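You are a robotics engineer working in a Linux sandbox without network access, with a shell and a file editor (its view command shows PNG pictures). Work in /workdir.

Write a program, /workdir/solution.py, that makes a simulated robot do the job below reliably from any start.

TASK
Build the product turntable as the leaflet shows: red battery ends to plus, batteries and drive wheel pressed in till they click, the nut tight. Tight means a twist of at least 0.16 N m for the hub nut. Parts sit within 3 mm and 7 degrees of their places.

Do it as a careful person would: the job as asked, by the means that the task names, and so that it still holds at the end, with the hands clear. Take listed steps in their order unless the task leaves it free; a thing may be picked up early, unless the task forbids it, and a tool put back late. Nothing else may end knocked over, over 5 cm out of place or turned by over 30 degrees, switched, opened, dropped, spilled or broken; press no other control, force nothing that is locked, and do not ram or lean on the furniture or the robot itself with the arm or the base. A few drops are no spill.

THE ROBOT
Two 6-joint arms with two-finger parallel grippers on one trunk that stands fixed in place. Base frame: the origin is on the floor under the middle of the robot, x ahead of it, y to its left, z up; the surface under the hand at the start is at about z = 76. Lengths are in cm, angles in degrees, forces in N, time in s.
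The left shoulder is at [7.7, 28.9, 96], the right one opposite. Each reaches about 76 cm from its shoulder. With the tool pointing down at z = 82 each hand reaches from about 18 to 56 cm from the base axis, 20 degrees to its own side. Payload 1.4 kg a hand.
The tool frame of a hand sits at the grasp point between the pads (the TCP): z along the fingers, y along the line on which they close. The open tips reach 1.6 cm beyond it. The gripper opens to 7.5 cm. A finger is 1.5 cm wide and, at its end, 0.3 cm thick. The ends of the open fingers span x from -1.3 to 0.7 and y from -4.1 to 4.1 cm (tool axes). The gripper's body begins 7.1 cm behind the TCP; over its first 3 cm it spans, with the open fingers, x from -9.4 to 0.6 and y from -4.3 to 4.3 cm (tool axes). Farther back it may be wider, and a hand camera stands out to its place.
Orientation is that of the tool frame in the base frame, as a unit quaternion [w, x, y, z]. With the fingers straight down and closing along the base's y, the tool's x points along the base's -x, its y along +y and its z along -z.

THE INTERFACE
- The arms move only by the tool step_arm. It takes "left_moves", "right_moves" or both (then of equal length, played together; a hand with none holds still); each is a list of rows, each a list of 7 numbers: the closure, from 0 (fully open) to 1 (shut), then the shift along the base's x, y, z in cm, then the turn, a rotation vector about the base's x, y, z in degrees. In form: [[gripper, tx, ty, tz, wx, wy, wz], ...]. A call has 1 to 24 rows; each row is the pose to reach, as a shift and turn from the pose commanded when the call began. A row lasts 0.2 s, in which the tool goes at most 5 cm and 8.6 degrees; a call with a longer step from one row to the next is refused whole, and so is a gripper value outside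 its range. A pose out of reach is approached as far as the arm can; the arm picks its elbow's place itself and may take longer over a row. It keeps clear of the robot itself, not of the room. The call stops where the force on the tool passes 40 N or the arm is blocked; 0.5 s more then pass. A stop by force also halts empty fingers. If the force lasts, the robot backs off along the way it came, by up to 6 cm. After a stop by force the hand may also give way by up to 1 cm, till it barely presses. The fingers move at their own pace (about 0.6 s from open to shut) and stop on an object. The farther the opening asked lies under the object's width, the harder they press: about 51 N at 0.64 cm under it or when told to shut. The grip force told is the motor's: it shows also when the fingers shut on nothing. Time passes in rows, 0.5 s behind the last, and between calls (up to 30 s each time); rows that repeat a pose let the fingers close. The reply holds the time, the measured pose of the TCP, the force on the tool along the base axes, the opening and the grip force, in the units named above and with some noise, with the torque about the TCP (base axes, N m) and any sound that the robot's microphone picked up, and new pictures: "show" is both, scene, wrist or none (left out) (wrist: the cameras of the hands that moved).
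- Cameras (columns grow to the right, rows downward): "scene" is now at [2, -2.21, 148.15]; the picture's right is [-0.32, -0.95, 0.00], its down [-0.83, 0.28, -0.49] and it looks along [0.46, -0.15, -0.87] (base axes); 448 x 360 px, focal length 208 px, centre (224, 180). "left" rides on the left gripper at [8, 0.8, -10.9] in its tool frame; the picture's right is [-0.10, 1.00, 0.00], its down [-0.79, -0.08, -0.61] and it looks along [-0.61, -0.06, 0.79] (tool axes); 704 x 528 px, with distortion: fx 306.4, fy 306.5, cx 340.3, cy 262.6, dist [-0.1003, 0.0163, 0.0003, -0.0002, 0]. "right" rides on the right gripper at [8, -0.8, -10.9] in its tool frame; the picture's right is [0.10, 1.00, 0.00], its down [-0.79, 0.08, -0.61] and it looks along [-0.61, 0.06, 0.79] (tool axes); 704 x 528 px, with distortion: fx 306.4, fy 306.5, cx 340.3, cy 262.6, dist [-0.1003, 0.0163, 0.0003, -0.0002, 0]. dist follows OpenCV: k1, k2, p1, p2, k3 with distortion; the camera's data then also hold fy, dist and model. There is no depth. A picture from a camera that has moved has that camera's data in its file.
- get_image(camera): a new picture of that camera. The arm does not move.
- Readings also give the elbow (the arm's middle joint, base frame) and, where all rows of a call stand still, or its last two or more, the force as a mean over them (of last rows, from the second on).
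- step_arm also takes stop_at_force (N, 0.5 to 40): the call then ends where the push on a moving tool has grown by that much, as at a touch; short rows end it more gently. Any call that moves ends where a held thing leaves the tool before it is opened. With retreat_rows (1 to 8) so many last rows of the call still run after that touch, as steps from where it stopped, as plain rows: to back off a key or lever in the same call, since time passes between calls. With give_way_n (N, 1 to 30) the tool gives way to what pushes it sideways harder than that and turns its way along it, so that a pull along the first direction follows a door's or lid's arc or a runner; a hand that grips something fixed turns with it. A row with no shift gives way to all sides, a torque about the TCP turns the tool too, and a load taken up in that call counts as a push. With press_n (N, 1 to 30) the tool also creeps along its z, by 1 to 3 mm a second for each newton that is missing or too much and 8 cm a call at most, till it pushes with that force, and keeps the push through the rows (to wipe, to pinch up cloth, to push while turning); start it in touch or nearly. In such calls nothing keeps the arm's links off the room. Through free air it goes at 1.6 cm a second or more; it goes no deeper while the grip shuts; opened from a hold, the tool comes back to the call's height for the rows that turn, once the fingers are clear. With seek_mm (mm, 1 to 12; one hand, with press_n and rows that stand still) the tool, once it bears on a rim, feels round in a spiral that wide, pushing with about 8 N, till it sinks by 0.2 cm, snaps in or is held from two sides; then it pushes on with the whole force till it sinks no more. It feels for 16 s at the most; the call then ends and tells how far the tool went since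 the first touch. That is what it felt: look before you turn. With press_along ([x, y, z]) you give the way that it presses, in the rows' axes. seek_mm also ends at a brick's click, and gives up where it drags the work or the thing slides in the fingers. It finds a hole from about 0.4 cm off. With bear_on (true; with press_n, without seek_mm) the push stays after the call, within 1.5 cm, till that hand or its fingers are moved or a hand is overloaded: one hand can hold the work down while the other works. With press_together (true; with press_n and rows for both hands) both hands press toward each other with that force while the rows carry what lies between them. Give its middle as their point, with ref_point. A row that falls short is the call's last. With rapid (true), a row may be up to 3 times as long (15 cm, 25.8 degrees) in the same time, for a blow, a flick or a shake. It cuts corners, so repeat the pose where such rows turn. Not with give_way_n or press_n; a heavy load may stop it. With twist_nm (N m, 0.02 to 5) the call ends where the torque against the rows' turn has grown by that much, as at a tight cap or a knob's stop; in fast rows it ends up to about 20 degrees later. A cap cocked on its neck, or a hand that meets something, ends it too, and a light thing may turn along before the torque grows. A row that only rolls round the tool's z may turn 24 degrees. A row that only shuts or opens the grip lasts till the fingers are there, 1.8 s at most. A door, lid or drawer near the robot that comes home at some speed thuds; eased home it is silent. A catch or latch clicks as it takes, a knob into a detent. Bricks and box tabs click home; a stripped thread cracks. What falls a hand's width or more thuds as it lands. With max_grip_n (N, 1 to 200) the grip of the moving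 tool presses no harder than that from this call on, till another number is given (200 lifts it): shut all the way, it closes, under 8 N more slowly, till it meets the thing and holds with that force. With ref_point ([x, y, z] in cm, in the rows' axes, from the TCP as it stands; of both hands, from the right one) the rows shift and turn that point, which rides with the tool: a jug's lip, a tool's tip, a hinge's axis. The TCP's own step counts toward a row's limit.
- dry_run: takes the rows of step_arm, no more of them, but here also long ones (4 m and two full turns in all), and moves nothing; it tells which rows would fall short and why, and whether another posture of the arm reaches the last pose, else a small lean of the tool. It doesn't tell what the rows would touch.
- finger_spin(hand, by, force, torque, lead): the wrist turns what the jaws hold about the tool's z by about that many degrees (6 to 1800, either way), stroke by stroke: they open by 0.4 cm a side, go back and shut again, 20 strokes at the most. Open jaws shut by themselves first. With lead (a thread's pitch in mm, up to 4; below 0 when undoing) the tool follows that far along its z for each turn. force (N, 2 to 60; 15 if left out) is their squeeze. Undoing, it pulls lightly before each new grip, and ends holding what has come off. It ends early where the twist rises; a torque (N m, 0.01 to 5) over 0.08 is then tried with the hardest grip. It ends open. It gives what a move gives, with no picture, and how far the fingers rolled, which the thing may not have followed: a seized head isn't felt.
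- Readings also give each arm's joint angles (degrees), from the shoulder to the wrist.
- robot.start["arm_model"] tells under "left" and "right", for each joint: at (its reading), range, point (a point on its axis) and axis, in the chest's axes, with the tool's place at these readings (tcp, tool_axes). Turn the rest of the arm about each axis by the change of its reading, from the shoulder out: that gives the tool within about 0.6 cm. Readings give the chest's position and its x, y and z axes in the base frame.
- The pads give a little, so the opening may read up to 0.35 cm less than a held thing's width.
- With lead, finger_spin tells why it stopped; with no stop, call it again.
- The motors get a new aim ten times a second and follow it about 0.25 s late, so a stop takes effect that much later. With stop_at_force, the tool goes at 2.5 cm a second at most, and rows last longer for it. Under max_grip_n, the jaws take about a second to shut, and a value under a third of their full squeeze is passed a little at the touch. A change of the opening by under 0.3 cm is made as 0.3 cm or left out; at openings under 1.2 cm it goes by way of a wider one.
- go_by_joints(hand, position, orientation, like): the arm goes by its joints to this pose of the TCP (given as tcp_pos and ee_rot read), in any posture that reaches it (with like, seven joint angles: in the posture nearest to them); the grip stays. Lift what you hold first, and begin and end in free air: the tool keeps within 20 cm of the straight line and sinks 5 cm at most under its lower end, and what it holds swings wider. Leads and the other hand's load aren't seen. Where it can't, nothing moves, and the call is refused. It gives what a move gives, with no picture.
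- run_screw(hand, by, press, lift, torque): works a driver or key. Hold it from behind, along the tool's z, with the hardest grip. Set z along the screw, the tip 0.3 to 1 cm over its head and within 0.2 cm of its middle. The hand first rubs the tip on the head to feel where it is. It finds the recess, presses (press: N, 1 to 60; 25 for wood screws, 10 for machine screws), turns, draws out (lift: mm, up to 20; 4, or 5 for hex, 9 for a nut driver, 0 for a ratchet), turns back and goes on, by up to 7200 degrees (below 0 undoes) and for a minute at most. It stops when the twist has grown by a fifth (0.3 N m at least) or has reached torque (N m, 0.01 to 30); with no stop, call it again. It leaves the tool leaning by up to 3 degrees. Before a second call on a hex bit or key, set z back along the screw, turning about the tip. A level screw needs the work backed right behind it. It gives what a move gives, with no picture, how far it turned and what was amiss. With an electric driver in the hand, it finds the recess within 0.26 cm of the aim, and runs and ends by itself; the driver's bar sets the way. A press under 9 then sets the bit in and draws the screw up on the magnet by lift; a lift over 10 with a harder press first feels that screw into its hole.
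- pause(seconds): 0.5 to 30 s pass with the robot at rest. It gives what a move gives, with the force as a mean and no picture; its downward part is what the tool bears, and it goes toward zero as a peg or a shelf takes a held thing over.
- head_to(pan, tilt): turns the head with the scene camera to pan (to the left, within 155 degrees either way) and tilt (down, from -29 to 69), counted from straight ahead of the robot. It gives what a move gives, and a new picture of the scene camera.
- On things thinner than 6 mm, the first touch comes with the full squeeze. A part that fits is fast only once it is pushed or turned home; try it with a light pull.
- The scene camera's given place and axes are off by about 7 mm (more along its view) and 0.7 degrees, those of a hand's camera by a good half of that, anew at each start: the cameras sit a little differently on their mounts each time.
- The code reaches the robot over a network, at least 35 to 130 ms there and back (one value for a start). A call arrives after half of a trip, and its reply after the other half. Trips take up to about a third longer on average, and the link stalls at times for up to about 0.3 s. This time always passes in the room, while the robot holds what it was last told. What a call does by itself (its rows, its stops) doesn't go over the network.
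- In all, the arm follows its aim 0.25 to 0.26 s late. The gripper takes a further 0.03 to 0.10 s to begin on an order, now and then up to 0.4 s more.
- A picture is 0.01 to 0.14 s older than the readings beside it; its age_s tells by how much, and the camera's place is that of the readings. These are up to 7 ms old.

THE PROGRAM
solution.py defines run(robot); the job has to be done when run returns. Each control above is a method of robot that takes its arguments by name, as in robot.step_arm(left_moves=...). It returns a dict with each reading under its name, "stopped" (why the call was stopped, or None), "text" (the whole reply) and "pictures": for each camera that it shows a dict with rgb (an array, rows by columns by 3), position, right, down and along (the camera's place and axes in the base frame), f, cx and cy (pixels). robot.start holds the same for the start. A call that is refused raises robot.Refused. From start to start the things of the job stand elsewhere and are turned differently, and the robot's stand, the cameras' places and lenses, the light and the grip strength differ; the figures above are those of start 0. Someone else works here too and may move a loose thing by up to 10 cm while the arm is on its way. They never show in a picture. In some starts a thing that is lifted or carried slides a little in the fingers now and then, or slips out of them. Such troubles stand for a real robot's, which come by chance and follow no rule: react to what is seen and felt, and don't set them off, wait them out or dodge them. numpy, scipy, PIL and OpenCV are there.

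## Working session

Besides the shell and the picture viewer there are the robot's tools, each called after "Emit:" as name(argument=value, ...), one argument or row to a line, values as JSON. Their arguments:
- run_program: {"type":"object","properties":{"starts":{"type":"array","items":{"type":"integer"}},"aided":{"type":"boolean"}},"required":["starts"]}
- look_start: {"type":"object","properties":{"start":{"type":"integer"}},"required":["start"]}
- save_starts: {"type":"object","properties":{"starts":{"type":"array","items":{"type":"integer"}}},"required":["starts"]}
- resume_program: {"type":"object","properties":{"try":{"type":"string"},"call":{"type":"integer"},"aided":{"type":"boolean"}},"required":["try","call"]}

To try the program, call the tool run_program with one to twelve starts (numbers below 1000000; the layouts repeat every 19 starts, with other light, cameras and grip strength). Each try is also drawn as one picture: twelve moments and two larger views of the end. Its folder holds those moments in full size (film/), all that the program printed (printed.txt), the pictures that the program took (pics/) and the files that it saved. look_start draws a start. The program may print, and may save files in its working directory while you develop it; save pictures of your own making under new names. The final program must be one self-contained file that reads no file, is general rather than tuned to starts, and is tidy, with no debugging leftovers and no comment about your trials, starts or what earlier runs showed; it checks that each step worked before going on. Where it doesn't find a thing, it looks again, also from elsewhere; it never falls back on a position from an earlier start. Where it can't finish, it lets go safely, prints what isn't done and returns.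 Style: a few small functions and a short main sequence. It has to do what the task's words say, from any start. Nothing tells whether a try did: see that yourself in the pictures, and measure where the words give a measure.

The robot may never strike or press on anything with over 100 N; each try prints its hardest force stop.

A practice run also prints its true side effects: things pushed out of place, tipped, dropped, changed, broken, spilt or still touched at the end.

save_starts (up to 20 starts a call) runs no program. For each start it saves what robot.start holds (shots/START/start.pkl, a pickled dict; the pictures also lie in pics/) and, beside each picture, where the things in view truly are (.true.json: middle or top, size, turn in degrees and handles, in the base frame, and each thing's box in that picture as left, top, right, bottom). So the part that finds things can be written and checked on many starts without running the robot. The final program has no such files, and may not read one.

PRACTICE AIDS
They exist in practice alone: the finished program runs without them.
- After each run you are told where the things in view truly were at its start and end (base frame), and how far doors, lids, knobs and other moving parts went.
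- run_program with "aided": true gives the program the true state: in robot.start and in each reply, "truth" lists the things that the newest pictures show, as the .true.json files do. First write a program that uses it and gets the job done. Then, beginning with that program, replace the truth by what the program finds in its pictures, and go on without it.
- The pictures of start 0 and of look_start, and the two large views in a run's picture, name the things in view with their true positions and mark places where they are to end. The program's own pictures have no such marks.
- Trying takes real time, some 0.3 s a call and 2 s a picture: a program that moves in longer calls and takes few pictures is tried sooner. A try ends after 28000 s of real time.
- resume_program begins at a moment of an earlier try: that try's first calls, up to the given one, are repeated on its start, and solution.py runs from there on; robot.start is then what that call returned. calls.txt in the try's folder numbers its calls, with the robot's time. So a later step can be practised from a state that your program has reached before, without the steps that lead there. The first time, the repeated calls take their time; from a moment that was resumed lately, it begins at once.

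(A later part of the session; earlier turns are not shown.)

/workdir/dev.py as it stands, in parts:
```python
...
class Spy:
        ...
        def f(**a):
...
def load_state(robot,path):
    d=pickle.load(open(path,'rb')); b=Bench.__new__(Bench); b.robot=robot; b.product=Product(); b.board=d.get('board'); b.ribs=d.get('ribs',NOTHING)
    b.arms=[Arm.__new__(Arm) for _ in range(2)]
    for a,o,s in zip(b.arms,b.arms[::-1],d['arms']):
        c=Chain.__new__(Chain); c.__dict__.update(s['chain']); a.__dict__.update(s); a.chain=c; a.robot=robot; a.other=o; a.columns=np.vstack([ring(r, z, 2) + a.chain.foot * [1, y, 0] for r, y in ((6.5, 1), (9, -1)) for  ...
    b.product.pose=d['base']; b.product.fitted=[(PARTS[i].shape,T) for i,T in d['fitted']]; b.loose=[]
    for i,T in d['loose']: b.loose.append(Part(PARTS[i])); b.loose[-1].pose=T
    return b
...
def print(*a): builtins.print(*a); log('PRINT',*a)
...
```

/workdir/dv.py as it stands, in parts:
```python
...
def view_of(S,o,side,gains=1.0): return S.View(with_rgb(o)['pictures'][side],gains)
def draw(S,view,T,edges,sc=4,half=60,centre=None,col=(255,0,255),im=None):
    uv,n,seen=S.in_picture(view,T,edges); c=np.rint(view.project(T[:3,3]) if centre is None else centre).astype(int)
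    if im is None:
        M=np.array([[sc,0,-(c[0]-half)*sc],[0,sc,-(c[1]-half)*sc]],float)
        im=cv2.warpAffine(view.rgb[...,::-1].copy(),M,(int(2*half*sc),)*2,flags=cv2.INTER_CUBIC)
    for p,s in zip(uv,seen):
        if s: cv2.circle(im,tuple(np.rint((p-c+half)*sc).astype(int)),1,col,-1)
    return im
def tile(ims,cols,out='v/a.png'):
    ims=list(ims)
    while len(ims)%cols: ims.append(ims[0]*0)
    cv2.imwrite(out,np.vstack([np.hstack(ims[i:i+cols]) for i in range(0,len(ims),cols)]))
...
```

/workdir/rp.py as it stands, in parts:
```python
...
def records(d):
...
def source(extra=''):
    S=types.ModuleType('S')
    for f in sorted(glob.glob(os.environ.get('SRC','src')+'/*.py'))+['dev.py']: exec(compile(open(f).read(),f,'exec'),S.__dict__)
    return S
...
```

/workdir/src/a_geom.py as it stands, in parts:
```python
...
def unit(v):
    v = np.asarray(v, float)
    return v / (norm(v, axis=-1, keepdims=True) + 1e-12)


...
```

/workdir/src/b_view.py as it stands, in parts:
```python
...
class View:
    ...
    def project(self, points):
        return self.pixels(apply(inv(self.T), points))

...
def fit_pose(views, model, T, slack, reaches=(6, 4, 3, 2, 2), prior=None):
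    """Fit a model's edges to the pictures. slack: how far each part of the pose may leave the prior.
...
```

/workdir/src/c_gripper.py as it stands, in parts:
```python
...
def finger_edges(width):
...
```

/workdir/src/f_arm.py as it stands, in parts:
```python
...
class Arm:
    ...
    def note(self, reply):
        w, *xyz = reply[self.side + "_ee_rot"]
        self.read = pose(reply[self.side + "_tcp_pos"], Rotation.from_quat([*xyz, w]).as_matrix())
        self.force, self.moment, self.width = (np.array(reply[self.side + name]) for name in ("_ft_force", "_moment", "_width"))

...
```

View /workdir/v/a.png

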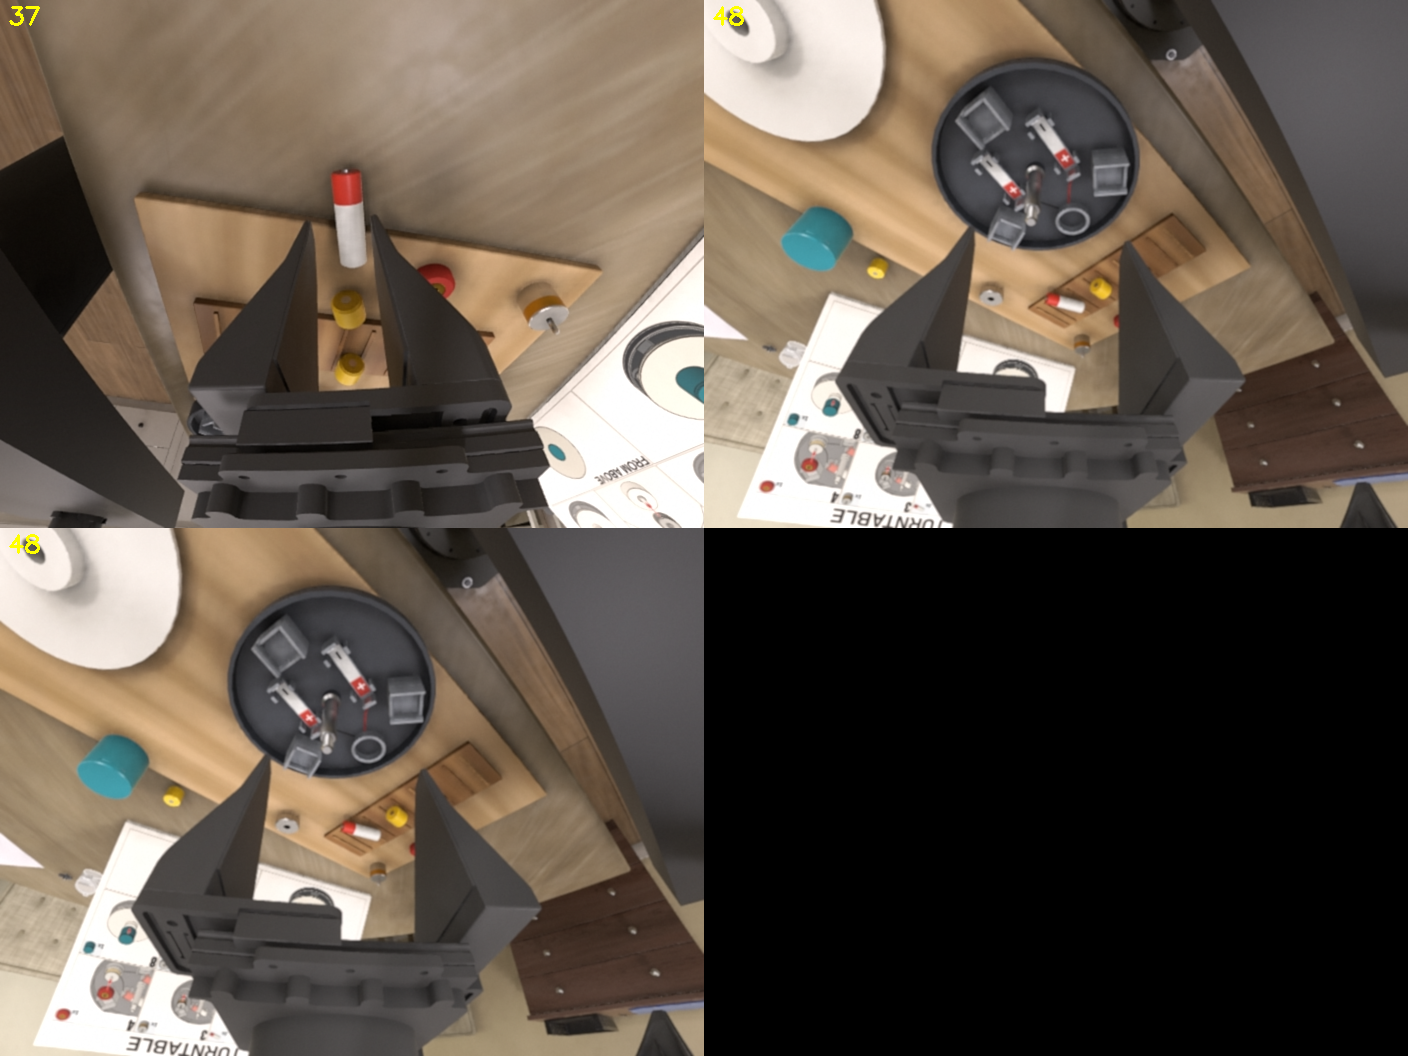

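```bash
cd /workdir && cat > z5.py <<'EOF'
from dv import *
S=source(); inv=S.inv; ims=[]
for d in sorted(glob.glob('runs/03[46]_*')):
    if not os.path.exists(d+'/state_0.pkl'): continue
    rec=records(d); b=S.load_state(None,d+'/state_0.pkl'); out=[]
    for arm in b.arms:
        arm.note(rec[0][2]); nominal=inv(arm.read)@view_of(S,rec[0][2],arm.side).T
        T=nominal@inv(arm.mount); ray=S.unit(S.Z*1.6-nominal[:3,3]); vs=[]
        for k,a,o in rec[:30]:
            if k=='get_image' and a['camera']==arm.side: v=view_of(S,o,arm.side); v.T=arm.mount; vs.append(v)
        E=S.finger_edges(S.OPEN); U,q=S.fit_pose(vs,lambda e:E,np.eye(4),[.5]*3+[.02]*3,(2,2))
        out.append(f'{arm.side[0]} {T[:3,3]} range {T[:3,3]@ray:.2f} q {q:.2f} f {vs[0].f[0]:.0f} err {arm.errors[:6].round(1)}')
        if d.endswith('77'):
            for v in vs[:2]:
                for y in (1,-1): ims.append(draw(S,v,np.eye(4),E,sc=3,half=55,centre=v.project([0,y*3.9,0.3])))
    print(d[5:],*out,sep=' | ')
tile(ims,4)
EOF
python z5.py
```

```text
034_start59 | l [-0.57 -0.03  0.59] range 0.81 q 0.94 f 306 err [ 0.3  0.2 -0.1  1.7  2.2  0.3] | r [ 0.99 -0.47 -0.51] range -0.99 q 0.88 f 306 err [ 0.1 -0.2  0.2  1.1  0.2 -0.3]
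034_start62 | l [-0.72 -0.01 -0.05] range 0.34 q 0.90 f 306 err [ 0.5  0.5 -0.2  0.3 -1.2  0.8] | r [-0.22 -0.06 -0.28] range -0.12 q 0.87 f 306 err [-0.7 -0.8  0.7  2.3  2.1 -1.5]
034_start64 | l [-0.34  0.29 -0.69] range -0.41 q 0.81 f 306 err [ 0.5  0.5 -0.7  0.1 -1.9  2.2] | r [ 0.18 -0.18 -0.88] range -0.85 q 0.91 f 306 err [-1.3 -0.6  0.4  2.4  1.5 -1.1]
034_start65 | l [-0.14 -0.16  0.16] range 0.22 q 0.89 f 306 err [ 0.6 -0.2  0.   2.5  2.2  3.3] | r [0.04 0.37 0.4 ] range 0.33 q 0.89 f 306 err [-1.3  0.2 -0.4  3.2 -2.5 -1.1]
034_start66 | l [0.1  0.13 0.01] range -0.05 q 0.80 f 306 err [-0.7 -0.5  0.8  0.9 -1.1 -3.8] | r [ 0.58 -0.17 -0.43] range -0.69 q 0.83 f 306 err [ 0.3 -0.1  0.3  0.6  1.2  0.7]
034_start70 | l [ 0.08  0.15 -0.41] range -0.39 q 0.92 f 306 err [ 0.4  0.1 -0.   0.2  2.  -4.4] | r [-0.3   0.14  0.11] range 0.26 q 0.88 f 306 err [-0.1 -0.  -0.   0.5  0.3 -0.4]
034_start71 | l [-0.09 -0.28  0.33] range 0.35 q 0.85 f 306 err [-0.8  0.3  0.3  2.2  1.2 -2.9] | r [ 0.12  0.21 -0.35] range -0.35 q 0.91 f 306 err [ 1.3 -0.6  0.4 -0.6  1.9  2.5]
036_start76 | l [ 0.18 -0.13 -0.45] range -0.47 q 0.80 f 306 err [-2.2  0.7 -0.4  3.1 -0.  -1.4] | r [-0.05 -0.02 -0.11] range -0.07 q 0.94 f 306 err [ 1.8 -0.5 -0.1 -2.2  1.1  1.2]
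036_start77 | l [ 0.49  0.27 -0.42] range -0.63 q 0.49 f 306 err [ 1.3  0.5  0.6 -2.3  0.9 -1.1] | r [-0.76  0.23  0.18] range 0.57 q 0.81 f 306 err [-1.1 -0.5  0.8  2.2  0.1 -0.3]
036_start79 | l [ 0.17 -0.28 -0.55] range -0.54 q 0.76 f 306 err [-1.7  1.  -0.8  5.4  4.2 -0.6] | r [ 0.1  -0.21  0.03] range -0.04 q 0.94 f 306 err [ 2.5 -1.1  0.4 -3.  -0.5  0.4]
036_start80 | l [ 0.33 -0.32 -0.29] range -0.40 q 0.92 f 306 err [-0.6  0.4 -0.8  1.4  0.1 -2.7] | r [ 0.38  0.33 -0.64] range -0.73 q 0.92 f 306 err [-0.7  0.2 -0.5  0.6 -1.9  1.5]
036_start82 | l [ 0.32 -0.05 -0.69] range -0.75 q 0.93 f 306 err [-0.7  0.6 -0.4  2.7  0.9 -2.9] | r [-0.14  0.    0.21] range 0.25 q 0.95 f 306 err [-0.1 -0.4  0.3  0.  -2.1 -0.3]
036_start86 | l [ 0.7   0.23 -0.54] range -0.84 q 0.92 f 306 err [ 0.  -0.2 -0.7 -2.6  1.   0.5] | r [ 0.03 -0.49 -0.27] range -0.27 q 0.90 f 306 err [-1.7  0.5 -1.2 -1.4 -4.4  1.5]
036_start87 | l [ 0.42 -0.11 -0.69] range -0.80 q 0.86 f 306 err [-0.5 -0.2  0.5  1.7  0.8 -0.3] | r [-0.2  -0.05  0.13] range 0.22 q 0.86 f 306 err [ 0.7  0.2 -0.3  0.9  1.   2.1]
036_start88 | l [-0.16 -0.12 -0.5 ] range -0.32 q 0.90 f 306 err [-0.1  0.6 -0.5  1.   1.2 -1.9] | r [ 0.37 -0.07 -0.01] range -0.21 q 0.87 f 306 err [-0.6 -0.3  0.2  0.1 -1.5 -0.1]
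036_start91 | l [ 0.42 -0.48 -0.7 ] range -0.79 q 0.74 f 306 err [-1.4  0.3 -0.1  2.   1.8 -2.3] | r [-0.14 -0.65  0.33] range 0.31 q 0.89 f 306 err [ 1.  -0.9 -0.  -2.  -0.9 -0.3]
036_start92 | l [ 0.16 -0.32  0.07] range -0.01 q 0.86 f 306 err [ 1.6 -0.2 -0.   0.2  0.2 -1.3] | r [ 0.27  0.04 -0.06] range -0.20 q 0.70 f 306 err [-2.2  0.1  0.2  5.6 -0.1  3. ]
036_start93 | l [0.19 0.06 0.13] range 0.01 q 0.87 f 306 err [-0.  -0.1 -0.2 -1.3  0.1  3. ] | r [0.37 0.04 0.34] range 0.08 q 0.89 f 306 err [-0.3 -0.5  0.2 -1.4  0.6  0.2]
036_start94 | l [ 0.02  0.19 -0.  ] range -0.02 q 0.94 f 306 err [ 1.3  0.  -0.2 -3.   0.2 -0.2] | r [-0.69  0.56  0.27] range 0.63 q 0.90 f 306 err [-2.1 -0.2  0.2  0.5 -0.4 -1.8]
```

View /workdir/v/a.png

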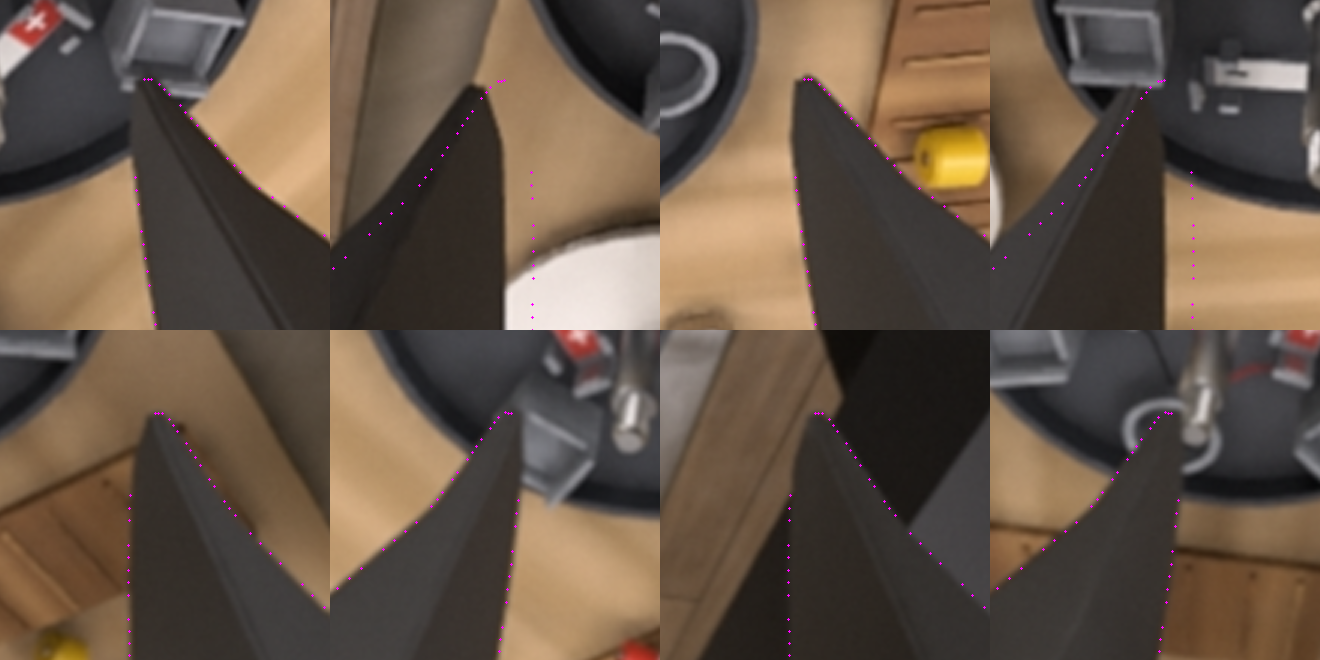

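```bash
cd /workdir && wc -l src/*.py dev.py
```

```text
   91 src/a_geom.py
  193 src/b_view.py
   54 src/c_chain.py
   54 src/c_gripper.py
  134 src/d_models.py
   67 src/d_sorts.py
  161 src/e_find.py
  216 src/f_arm.py
   63 src/g_calibrate.py
  182 src/h_bench.py
   67 src/i_plan.py
  203 src/j_handle.py
   81 src/k_nut.py
   73 src/z_main.py
   74 dev.py
 1713 total
```

```bash
cd /workdir && cat src/a_geom.py src/b_view.py src/c_chain.py src/c_gripper.py
```

```text
from collections import namedtuple
from contextlib import suppress
from copy import copy

import cv2
import numpy as np
from numpy.linalg import inv, norm
from scipy.optimize import least_squares
from scipy.spatial import cKDTree
from scipy.spatial.transform import Rotation

X, Y, Z = np.eye(3)
TABLE = 76.0  # the height of the table
LEVEL = 76.8  # about the height on which the parts lie
RANDOM = np.random.default_rng(0)


# ---------------------------------------------------------------- geometry

def unit(v):
    v = np.asarray(v, float)
    return v / (norm(v, axis=-1, keepdims=True) + 1e-12)


def dot(a, b):
    return (a * b).sum(-1)


def rot(degrees):
    return cv2.Rodrigues(np.radians(np.asarray(degrees, float)))[0]


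def rotvec(R):
    return np.degrees(Rotation.from_matrix(R[:3, :3]).as_rotvec())


def pose(p=(0, 0, 0), R=np.eye(3)):
    T = np.eye(4)
    T[:3, :3], T[:3, 3] = R, p
    return T


def apply(T, points):
    return np.asarray(points, float) @ T[:3, :3].T + T[:3, 3]


def moved(T, shift):
    T = T.copy()
    T[..., :3, 3] += shift
    return T


def turned(degrees):
    return pose(R=rot(degrees))


def nudged(T, step):
    """T shifted by step[:3] and turned by step[3:] in its own axes."""
    return T @ pose(step[:3], rot(step[3:]))


def gap(A, B):
    """The step that nudges A onto B."""
    D = inv(A) @ B
    return np.r_[D[:3, 3], rotvec(D)]


def angle(a, b):
    return np.degrees(np.arccos(np.clip(dot(unit(a), unit(b)), -1, 1)))


def swing(a, b):
    """The smallest rotation that takes direction a to direction b."""
    axis = np.cross(a, b)
    if norm(axis) < 1e-9:
        axis = np.cross(a, [0.6, 0.64, 0.48])
    return rot(unit(axis) * angle(a, b))


def along(p, axis):
    """A pose at p whose z is the given axis."""
    return pose(p, swing(Z, unit(axis)))


def heading(degrees):
    return rot(Z * degrees)[:, 0]


def ring(radius, z, step):
    turn = np.linspace(0, 2 * np.pi, max(10, min(160, int(2 * np.pi * radius / step))), endpoint=False)
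    return np.c_[radius * np.cos(turn), radius * np.sin(turn), z + 0 * turn]


# ---------------------------------------------------------------- pictures and edge fitting

# A colour is the RGB direction in which a face stands out from what lies around it.
LIGHT, DARK, ANY = np.full(3, 0.33), np.full(3, -0.33), np.zeros(3)
WHITE, RED, YELLOW, GOLD, TEAL = np.array([[-0.1, 0.3, 0.6], [0.7, -0.6, -0.1], [0.3, 0.4, -0.7], [0.5, 0.15, -0.7], [-0.7, 0.2, 0.5]])


class View:
    """One picture with its lens and the camera's pose T."""

    def __init__(self, picture, gains=1.0):
        self.rgb = picture["rgb"]
        self.smooth = cv2.GaussianBlur((self.rgb * gains).astype(np.float32), (0, 0), 0.6)
        axes = np.array([picture["right"], picture["down"], picture["along"]]).T
        self.T = pose(picture["position"], Rotation.from_matrix(axes).as_matrix())
        self.f = np.array([picture["f"], picture.get("fy", picture["f"])])
        self.centre = np.array([picture["cx"], picture["cy"]])
        self.k = picture.get("dist", (0.0, 0.0))
        self.hidden = np.zeros(self.rgb.shape[:2], np.uint8)

    def _bulge(self, xy):
        r2 = np.minimum((xy ** 2).sum(-1, keepdims=True), 4.0)
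        return 1 + self.k[0] * r2 + self.k[1] * r2 ** 2

    def pixels(self, in_camera):
        xy = in_camera[..., :2] / np.maximum(in_camera[..., 2:], 0.2)
        return xy * self._bulge(xy) * self.f + self.centre

    def project(self, points):
        return self.pixels(apply(inv(self.T), points))

    def rays(self, uv):
        xy = bent = (np.asarray(uv, float) - self.centre) / self.f
        for _ in range(8):
            xy = bent / self._bulge(xy)
        return unit(np.concatenate([xy, np.ones_like(xy[..., :1])], -1)) @ self.T[:3, :3].T

    def at_height(self, uv, z):
        ray, eye = self.rays(uv), self.T[:3, 3]
        return eye + ray * (z - eye[2]) / np.minimum(ray[..., 2:], -1e-3)

    def shows(self, uv, border=4):
        height, width = self.hidden.shape
        u, v = np.clip(np.rint(np.moveaxis(uv, -1, 0)), -1, 9999).astype(int)
        inside = (u >= border) & (u < width - border) & (v >= border) & (v < height - border)
        return inside & (self.hidden[v.clip(0, height - 1), u.clip(0, width - 1)] == 0)

    def sample(self, uv, image=None):
        image = self.smooth if image is None else image
        flat = np.asarray(uv, np.float32).reshape(-1, 2)
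        grid = np.resize(flat, (len(flat) // 512 + 1, 512, 2))
        values = cv2.remap(image, grid, None, cv2.INTER_LINEAR, borderMode=cv2.BORDER_REPLICATE)
        return values.reshape(-1, *image.shape[2:])[:len(flat)].reshape(*np.shape(uv)[:-1], *image.shape[2:])

    def hide(self, points, margin=3):
        hull = cv2.convexHull(np.rint(self.project(points).clip(-3000, 3000)).astype(np.int32))
        cv2.fillConvexPoly(self.hidden, hull, 1)
        cv2.polylines(self.hidden, [hull], True, 1, 2 * margin + 1)


def edge(points, tangent, inward, contrast):
    """Edge samples as rows of: point, tangent, way into the face, the face's colour against its outside."""
    return np.hstack(np.broadcast_arrays(np.atleast_2d(points), tangent, inward, contrast)).astype(float)


def line_edge(a, b, inward, contrast, step=0.2):
    a, b = np.asarray(a, float), np.asarray(b, float)
    count = max(1, round(norm(b - a) / step) - 1)
    return edge(np.linspace(a, b, count + 2)[1:-1], unit(b - a), inward, contrast)


def circle_edge(centre, radius, contrast, step=0.25):
    turn = np.linspace(0, 2 * np.pi, max(12, int(2 * np.pi * radius / step)), endpoint=False)
    out = np.c_[np.cos(turn), np.sin(turn), 0 * turn]
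    return edge(centre + radius * out, np.cross(Z, out), -out, contrast)


def rectangle_edge(x0, x1, y0, y1, z, contrast):
    return np.vstack([line_edge([x0, y0, z], [x1, y0, z], Y, contrast), line_edge([x0, y1, z], [x1, y1, z], -Y, contrast),
                      line_edge([x0, y0, z], [x0, y1, z], X, contrast), line_edge([x1, y0, z], [x1, y1, z], -X, contrast)])


def placed(T, edges):
    R = T[:3, :3].T
    return np.hstack([apply(T, edges[:, :3]), edges[:, 3:6] @ R, edges[:, 6:9] @ R, edges[:, 9:]])


def box(x0, x1, y0, y1, z0, z1, T=np.eye(4)):
    """A solid as (pose of its middle, half sizes, whether it is round about its z)."""
    low, high = np.array([x0, y0, z0]), np.array([x1, y1, z1])
    return T @ pose((low + high) / 2), abs(high - low) / 2, False


def drum(radius, z0, z1, T=np.eye(4)):
    return T @ pose(Z * (z0 + z1) / 2), np.array([radius, radius, (z1 - z0) / 2]), True


def solids_at(T, solids):
    return [(T @ S, half, is_round) for S, half, is_round in solids]


def occluded(points, eye, solids):
    """Which points the solids hide from the eye."""
    result = np.zeros(len(points), bool)
    for T, half, is_round in solids:
        start = (points - T[:3, 3]) @ T[:3, :3]
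        way = unit((eye - points) @ T[:3, :3]) + 1e-9
        ends = np.sort([(-half - start) / way, (half - start) / way], axis=0)
        near, far = ends[0].max(1), ends[1].min(1)
        if is_round:
            a, b = (way[:, :2] ** 2).sum(1), (way * start)[:, :2].sum(1)
            root = np.sqrt(np.maximum(b * b - a * ((start[:, :2] ** 2).sum(1) - half[0] ** 2), 0))
            near, far = np.maximum(near, (-b - root) / a), np.minimum(far, (-b + root) / a)
        result |= far > np.maximum(near, 0) + 0.1
    return result


def in_picture(view, T, edges):
    """Pixels of the edge samples, their inward normals, and which of them can be seen."""
    edges = placed(inv(view.T) @ T, edges)
    uv = view.pixels(edges[:, :3])
    tangent = unit(view.pixels(edges[:, :3] + 0.01 * edges[:, 3:6]) - uv)
    normal = tangent[:, ::-1] * [1, -1]
    normal *= np.sign(((view.pixels(edges[:, :3] + 0.01 * edges[:, 6:9]) - uv) * normal).sum(1))[:, None]
    return uv, normal, view.shows(uv) & (edges[:, 2] > 2)


def edge_response(view, uv, normal, contrast, offsets):
    """How strongly each sample's edge shows at each offset along its normal."""
    spots = uv[:, None] + np.r_[offsets[0] - 1, offsets[0] - 0.5, offsets, offsets[-1] + 0.5, offsets[-1] + 1][:, None] * normal[:, None]
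    side = (normal[:, ::-1] * [1, -1])[:, None]
    profile = sum(view.sample(spots + k * side) for k in (-1.2, 0, 1.2)) / 3
    rise = profile[:, 4:] - profile[:, :-4]
    return np.where(contrast.any(1)[:, None], (rise * contrast[:, None]).sum(2), norm(rise, axis=2) / 1.73)


def match_edges(view, T, edges, reach):
    """For the samples that show: their points, the pixels found, the normals and a weight."""
    uv, normal, seen = in_picture(view, T, edges)
    uv, normal, edges = uv[seen], normal[seen], edges[seen]
    offsets = np.arange(-reach, reach + 0.25, 0.5)
    response = edge_response(view, uv, normal, edges[:, 9:], offsets)
    before, here, after = response[:, :-2], response[:, 1:-1], response[:, 2:]
    peaks = np.where((here >= before) & (here > after) & (here > 3), here, 0)
    pick = np.arange(len(uv)), (np.sqrt(peaks) * np.exp(-0.5 * (offsets[1:-1] / reach) ** 2)).argmax(1)
    curve = np.minimum(before[pick] - 2 * here[pick] + after[pick], -1e-6)
    shift = offsets[1:-1][pick[1]] + np.clip(0.25 * (before[pick] - after[pick]) / curve, -0.5, 0.5)
    return edges[:, :3], uv + shift[:, None] * normal, normal, peaks[pick] / (peaks[pick] + 10)


def fit_pose(views, model, T, slack, reaches=(6, 4, 3, 2, 2), prior=None):
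    """Fit a model's edges to the pictures. slack: how far each part of the pose may leave the prior.
    Returns the pose and the share of the visible edge samples that lie on a clear edge of the picture."""
    prior, slack = T if prior is None else prior, np.asarray(slack, float)
    for reach in reaches:
        found = [(v, *match_edges(v, T, model(apply(inv(T), v.T[:3, 3])), reach)) for v in views]
        weight = np.concatenate([f[4] for f in found])
        if len(weight) < 8:
            return T, 0.0

        def misfit(T):
            return np.concatenate([((v.project(apply(T, p)) - uv) * n).sum(1) for v, p, uv, n, _ in found])

        for _ in range(3):
            error = misfit(T)
            J = np.array([misfit(nudged(T, s)) - error for s in np.eye(6) * 0.01]).T / 0.01
            w = weight / (1 + (error / (0.25 * reach)) ** 2)
            step = np.linalg.solve(J.T * w @ J + np.diag(slack ** -2), gap(T, prior) / slack ** 2 - J.T @ (w * error))
            T = nudged(T, step)
    return T, float(np.mean(np.exp(-(misfit(T) / 1.1) ** 4) * np.minimum(weight / 0.55, 1) ** 2))


def best_shift(view, T, edges, reach):
    """The shift of the whole outline in the picture that lays it best on the picture's edges, and its score."""
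    uv, normal, seen = in_picture(view, T, edges)
    keep = np.flatnonzero(seen)[::max(1, seen.sum() // 250)]
    if len(keep) < 8:
        return np.zeros(2), 0.0
    steps = np.arange(-reach, reach + 1, 2.0)
    shifts = np.stack(np.meshgrid(steps, steps), -1).reshape(-1, 1, 2)
    rise = view.sample(uv[keep] + shifts + 1.5 * normal[keep]) - view.sample(uv[keep] + shifts - 1.5 * normal[keep])
    contrast = edges[keep, 9:]
    response = np.where(contrast.any(1), (rise * contrast).sum(2), norm(rise, axis=2) / 1.73)
    score = (np.tanh(response / 25) * view.shows(uv[keep] + shifts)).mean(1)
    return shifts[score.argmax(), 0], score.max()


def slid(view, T, shift):
    """T turned about the camera so that it appears shifted by so many pixels."""
    eye, uv = view.T[:3, 3], view.project(T[:3, 3])
    return pose(eye, swing(view.rays(uv), view.rays(uv + shift))) @ pose(-eye) @ T


# ---------------------------------------------------------------- the arms

JOINTS = [0, 1, 3, 4, 5, 6]


class Chain:
    """Forward and inverse kinematics of one arm: a turn, three parallel pitches, a wrist yaw and a roll."""

    def __init__(self, start, side):
        model, chest = start["arm_model"][side], np.array(start["chest position"])
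        self.rest, self.limits = np.array(model["at"])[JOINTS], np.array(model["range"])[JOINTS]
        self.points, self.axes = np.array(model["point"])[JOINTS] + chest, unit(np.array(model["axis"])[JOINTS])
        self.tool = pose(model["tcp"] + chest, Rotation.from_matrix(np.array(model["tool_axes"]).T).as_matrix())
        self.foot = self.points[0]
        wrist = self.points[5] + self.axes[5] * ((self.points[4] - self.points[5]) @ self.axes[5])
        self.wrist_in_tool = apply(inv(self.tool), wrist)
        self.axes_in_tool = self.axes @ self.tool[:3, :3]
        out = np.cross(self.axes[1], Z)
        self.bearing = np.arctan2(out[1], out[0])
        self.links = np.diff([0] + [p[2] + 1j * ((p - self.foot) @ out) for p in (*self.points[1:4], wrist)])
        self.yaw_axis = self.axes[4, 2] + 1j * (self.axes[4] @ out)
        self.limits[2, 0] = max(self.limits[2, 0], self.rest[2] - np.degrees(np.angle(self.links[2] / self.links[1])) + 14)
        self.hand = np.sign(self.axes[4] @ np.cross(self.axes[1], self.axes[5]))

    def forward(self, q):
        T = np.eye(4)
        for point, axis, turn in zip(self.points, self.axes, q - self.rest):
            R = rot(axis * turn)
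            T = T @ pose(point - R @ point, R)
        return T @ self.tool

    def inverse(self, T):
        """Joint angles for one tool pose or a stack of them; the elbow is stretched where a pose is out of reach."""
        R = T[..., :3, :3]
        wrist = R @ self.wrist_in_tool + T[..., :3, 3] - self.foot * [1, 1, 0]
        out, roll_axis, carried = unit(wrist * [1, 1, 0]), R @ self.axes_in_tool[5], R @ self.axes_in_tool[4]
        across = np.cross(Z, out)
        yaw_axis = self.hand * unit(np.cross(across, roll_axis))
        pitch = np.angle((yaw_axis[..., 2] + 1j * dot(yaw_axis, out)) / self.yaw_axis)
        shoulder, upper, fore, hand = self.links
        span = wrist[..., 2] + 1j * dot(wrist, out) - hand * np.exp(1j * pitch) - shoulder
        cosine = (abs(span) ** 2 - abs(upper) ** 2 - abs(fore) ** 2) / (2 * abs(upper * fore))
        elbow = np.arccos(np.clip(cosine, -1, 1)) - np.angle(fore / upper)
        lift = np.angle(span / (upper + fore * np.exp(1j * elbow)))
        turn = np.angle((out[..., 0] + 1j * out[..., 1]) * np.exp(-1j * self.bearing)) * self.axes[0, 2]
        yaw = -self.hand * (np.arcsin(dot(roll_axis, across)) - np.arcsin(self.axes[5] @ self.axes[1]))
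        roll = np.arctan2(dot(np.cross(yaw_axis, carried), roll_axis), dot(yaw_axis, carried))
        return (self.rest + np.degrees(np.stack([turn, lift, elbow, pitch - lift - elbow, yaw, roll], -1)) + 180) % 360 - 180

    def room(self, q):
        """How many degrees these joint angles stay off the limits."""
        return np.minimum(q - self.limits[:, 0], self.limits[:, 1] - q).min(-1)


# ---------------------------------------------------------------- the gripper

DOWN = np.diag([-1.0, 1.0, -1.0])
TIP, TIP_HALF, OPEN = 1.85, 0.76, 7.5
# A finger's outline as its camera sees it, in tool axes, with y counted from the finger's inner face.
FINGER_OUTSIDE = np.array([[0.68, 0.045, 1.6], [0.68, 0.26, 1.6], [0.72, 0.36, 0.9], [0.71, 0.52, 0], [0.7, 0.61, -0.5], [0.73, 0.73, -1.2],
                           [0.73, 1.16, -2.2], [0.73, 1.58, -3.2]])
FINGER_INSIDE = np.array([[-0.81, 0.045, 1.6], [-1.44, 0.045, 1], [-2.27, 0.065, 0], [-3.34, 0.145, -1.2], [-4.43, 0.215, -2.4]])
FINGER_ROOT = np.array([[-0.81, 0.2, 1.6], [0.73, 2.4, -5.4], [0.73, 0, -5.4], [-9, 0, -5.4], [-9, 2, -5.4]])
HAND_BLOCKS = np.array([[[-9.5, -4.8, -22], [1.5, 4.8, -5.6]], [[0, -2.2, -14], [10.2, 2.2, -10.7]]])


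def closure_for(width):
    return float(np.clip(1 - width / OPEN, 0, 1))


def finger_points(points, width, side):
    return (points + Y * width / 2) * [1, side, 1]


def block_corners(block):
    return np.array(np.meshgrid(*block.T)).reshape(3, -1).T


def finger_edges(width):
    found = []
    for side in (1, -1):
        outside, inside = (finger_points(p, width, side) for p in (FINGER_OUTSIDE, FINGER_INSIDE))
        found.append(line_edge(*outside[:2], -Z, DARK, 0.05))
        found += [line_edge(a, b, -side * Y, DARK) for a, b in zip(outside[1:], outside[2:])]
        found += [line_edge(a, b, side * Y, DARK) for a, b in zip(inside, inside[1:])]
    return np.vstack(found)


def finger_solids(width):
    return [box(*span, side * (width / 2 - 0.03), side * (width / 2 + 0.5), -3, tip) for side in (1, -1) for *span, tip in ((-0.85, 0.75, 1.65), (-2.4, -0.85, 0.8))]


def gripper_corners(width):
    finger = np.vstack([[[x, y, TIP] for x in (TIP_HALF, -TIP_HALF) for y in (0, 0.25)], FINGER_OUTSIDE[-1:], FINGER_ROOT[1:]])
    return np.vstack([finger_points(finger, width, side) for side in (1, -1)] + [block_corners(b) for b in HAND_BLOCKS])


def gripper_distance(points, width, opening):
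    """About how far points in tool axes lie outside the hand while it closes from the opening to the width."""
    x, y, up = points[..., 0], abs(points[..., 1]), TIP - points[..., 2]
    outer = opening / 2 + np.interp(up, [0, 2.8, 7], [0.2, 0.66, 2.4])
    outside = np.stack([np.maximum(width / 2 - y, y - outer), np.maximum(x - TIP_HALF, -0.74 * (x + TIP_HALF + 0.92 * up)), np.maximum(-up, up - 9)])
    distance = norm(np.maximum(outside, 0), axis=0) + np.minimum(outside.max(0), 0)
    for low, high in HAND_BLOCKS:
        distance = np.minimum(distance, np.maximum(low - points, points - high).max(-1) - 0.5)
    return distance
```

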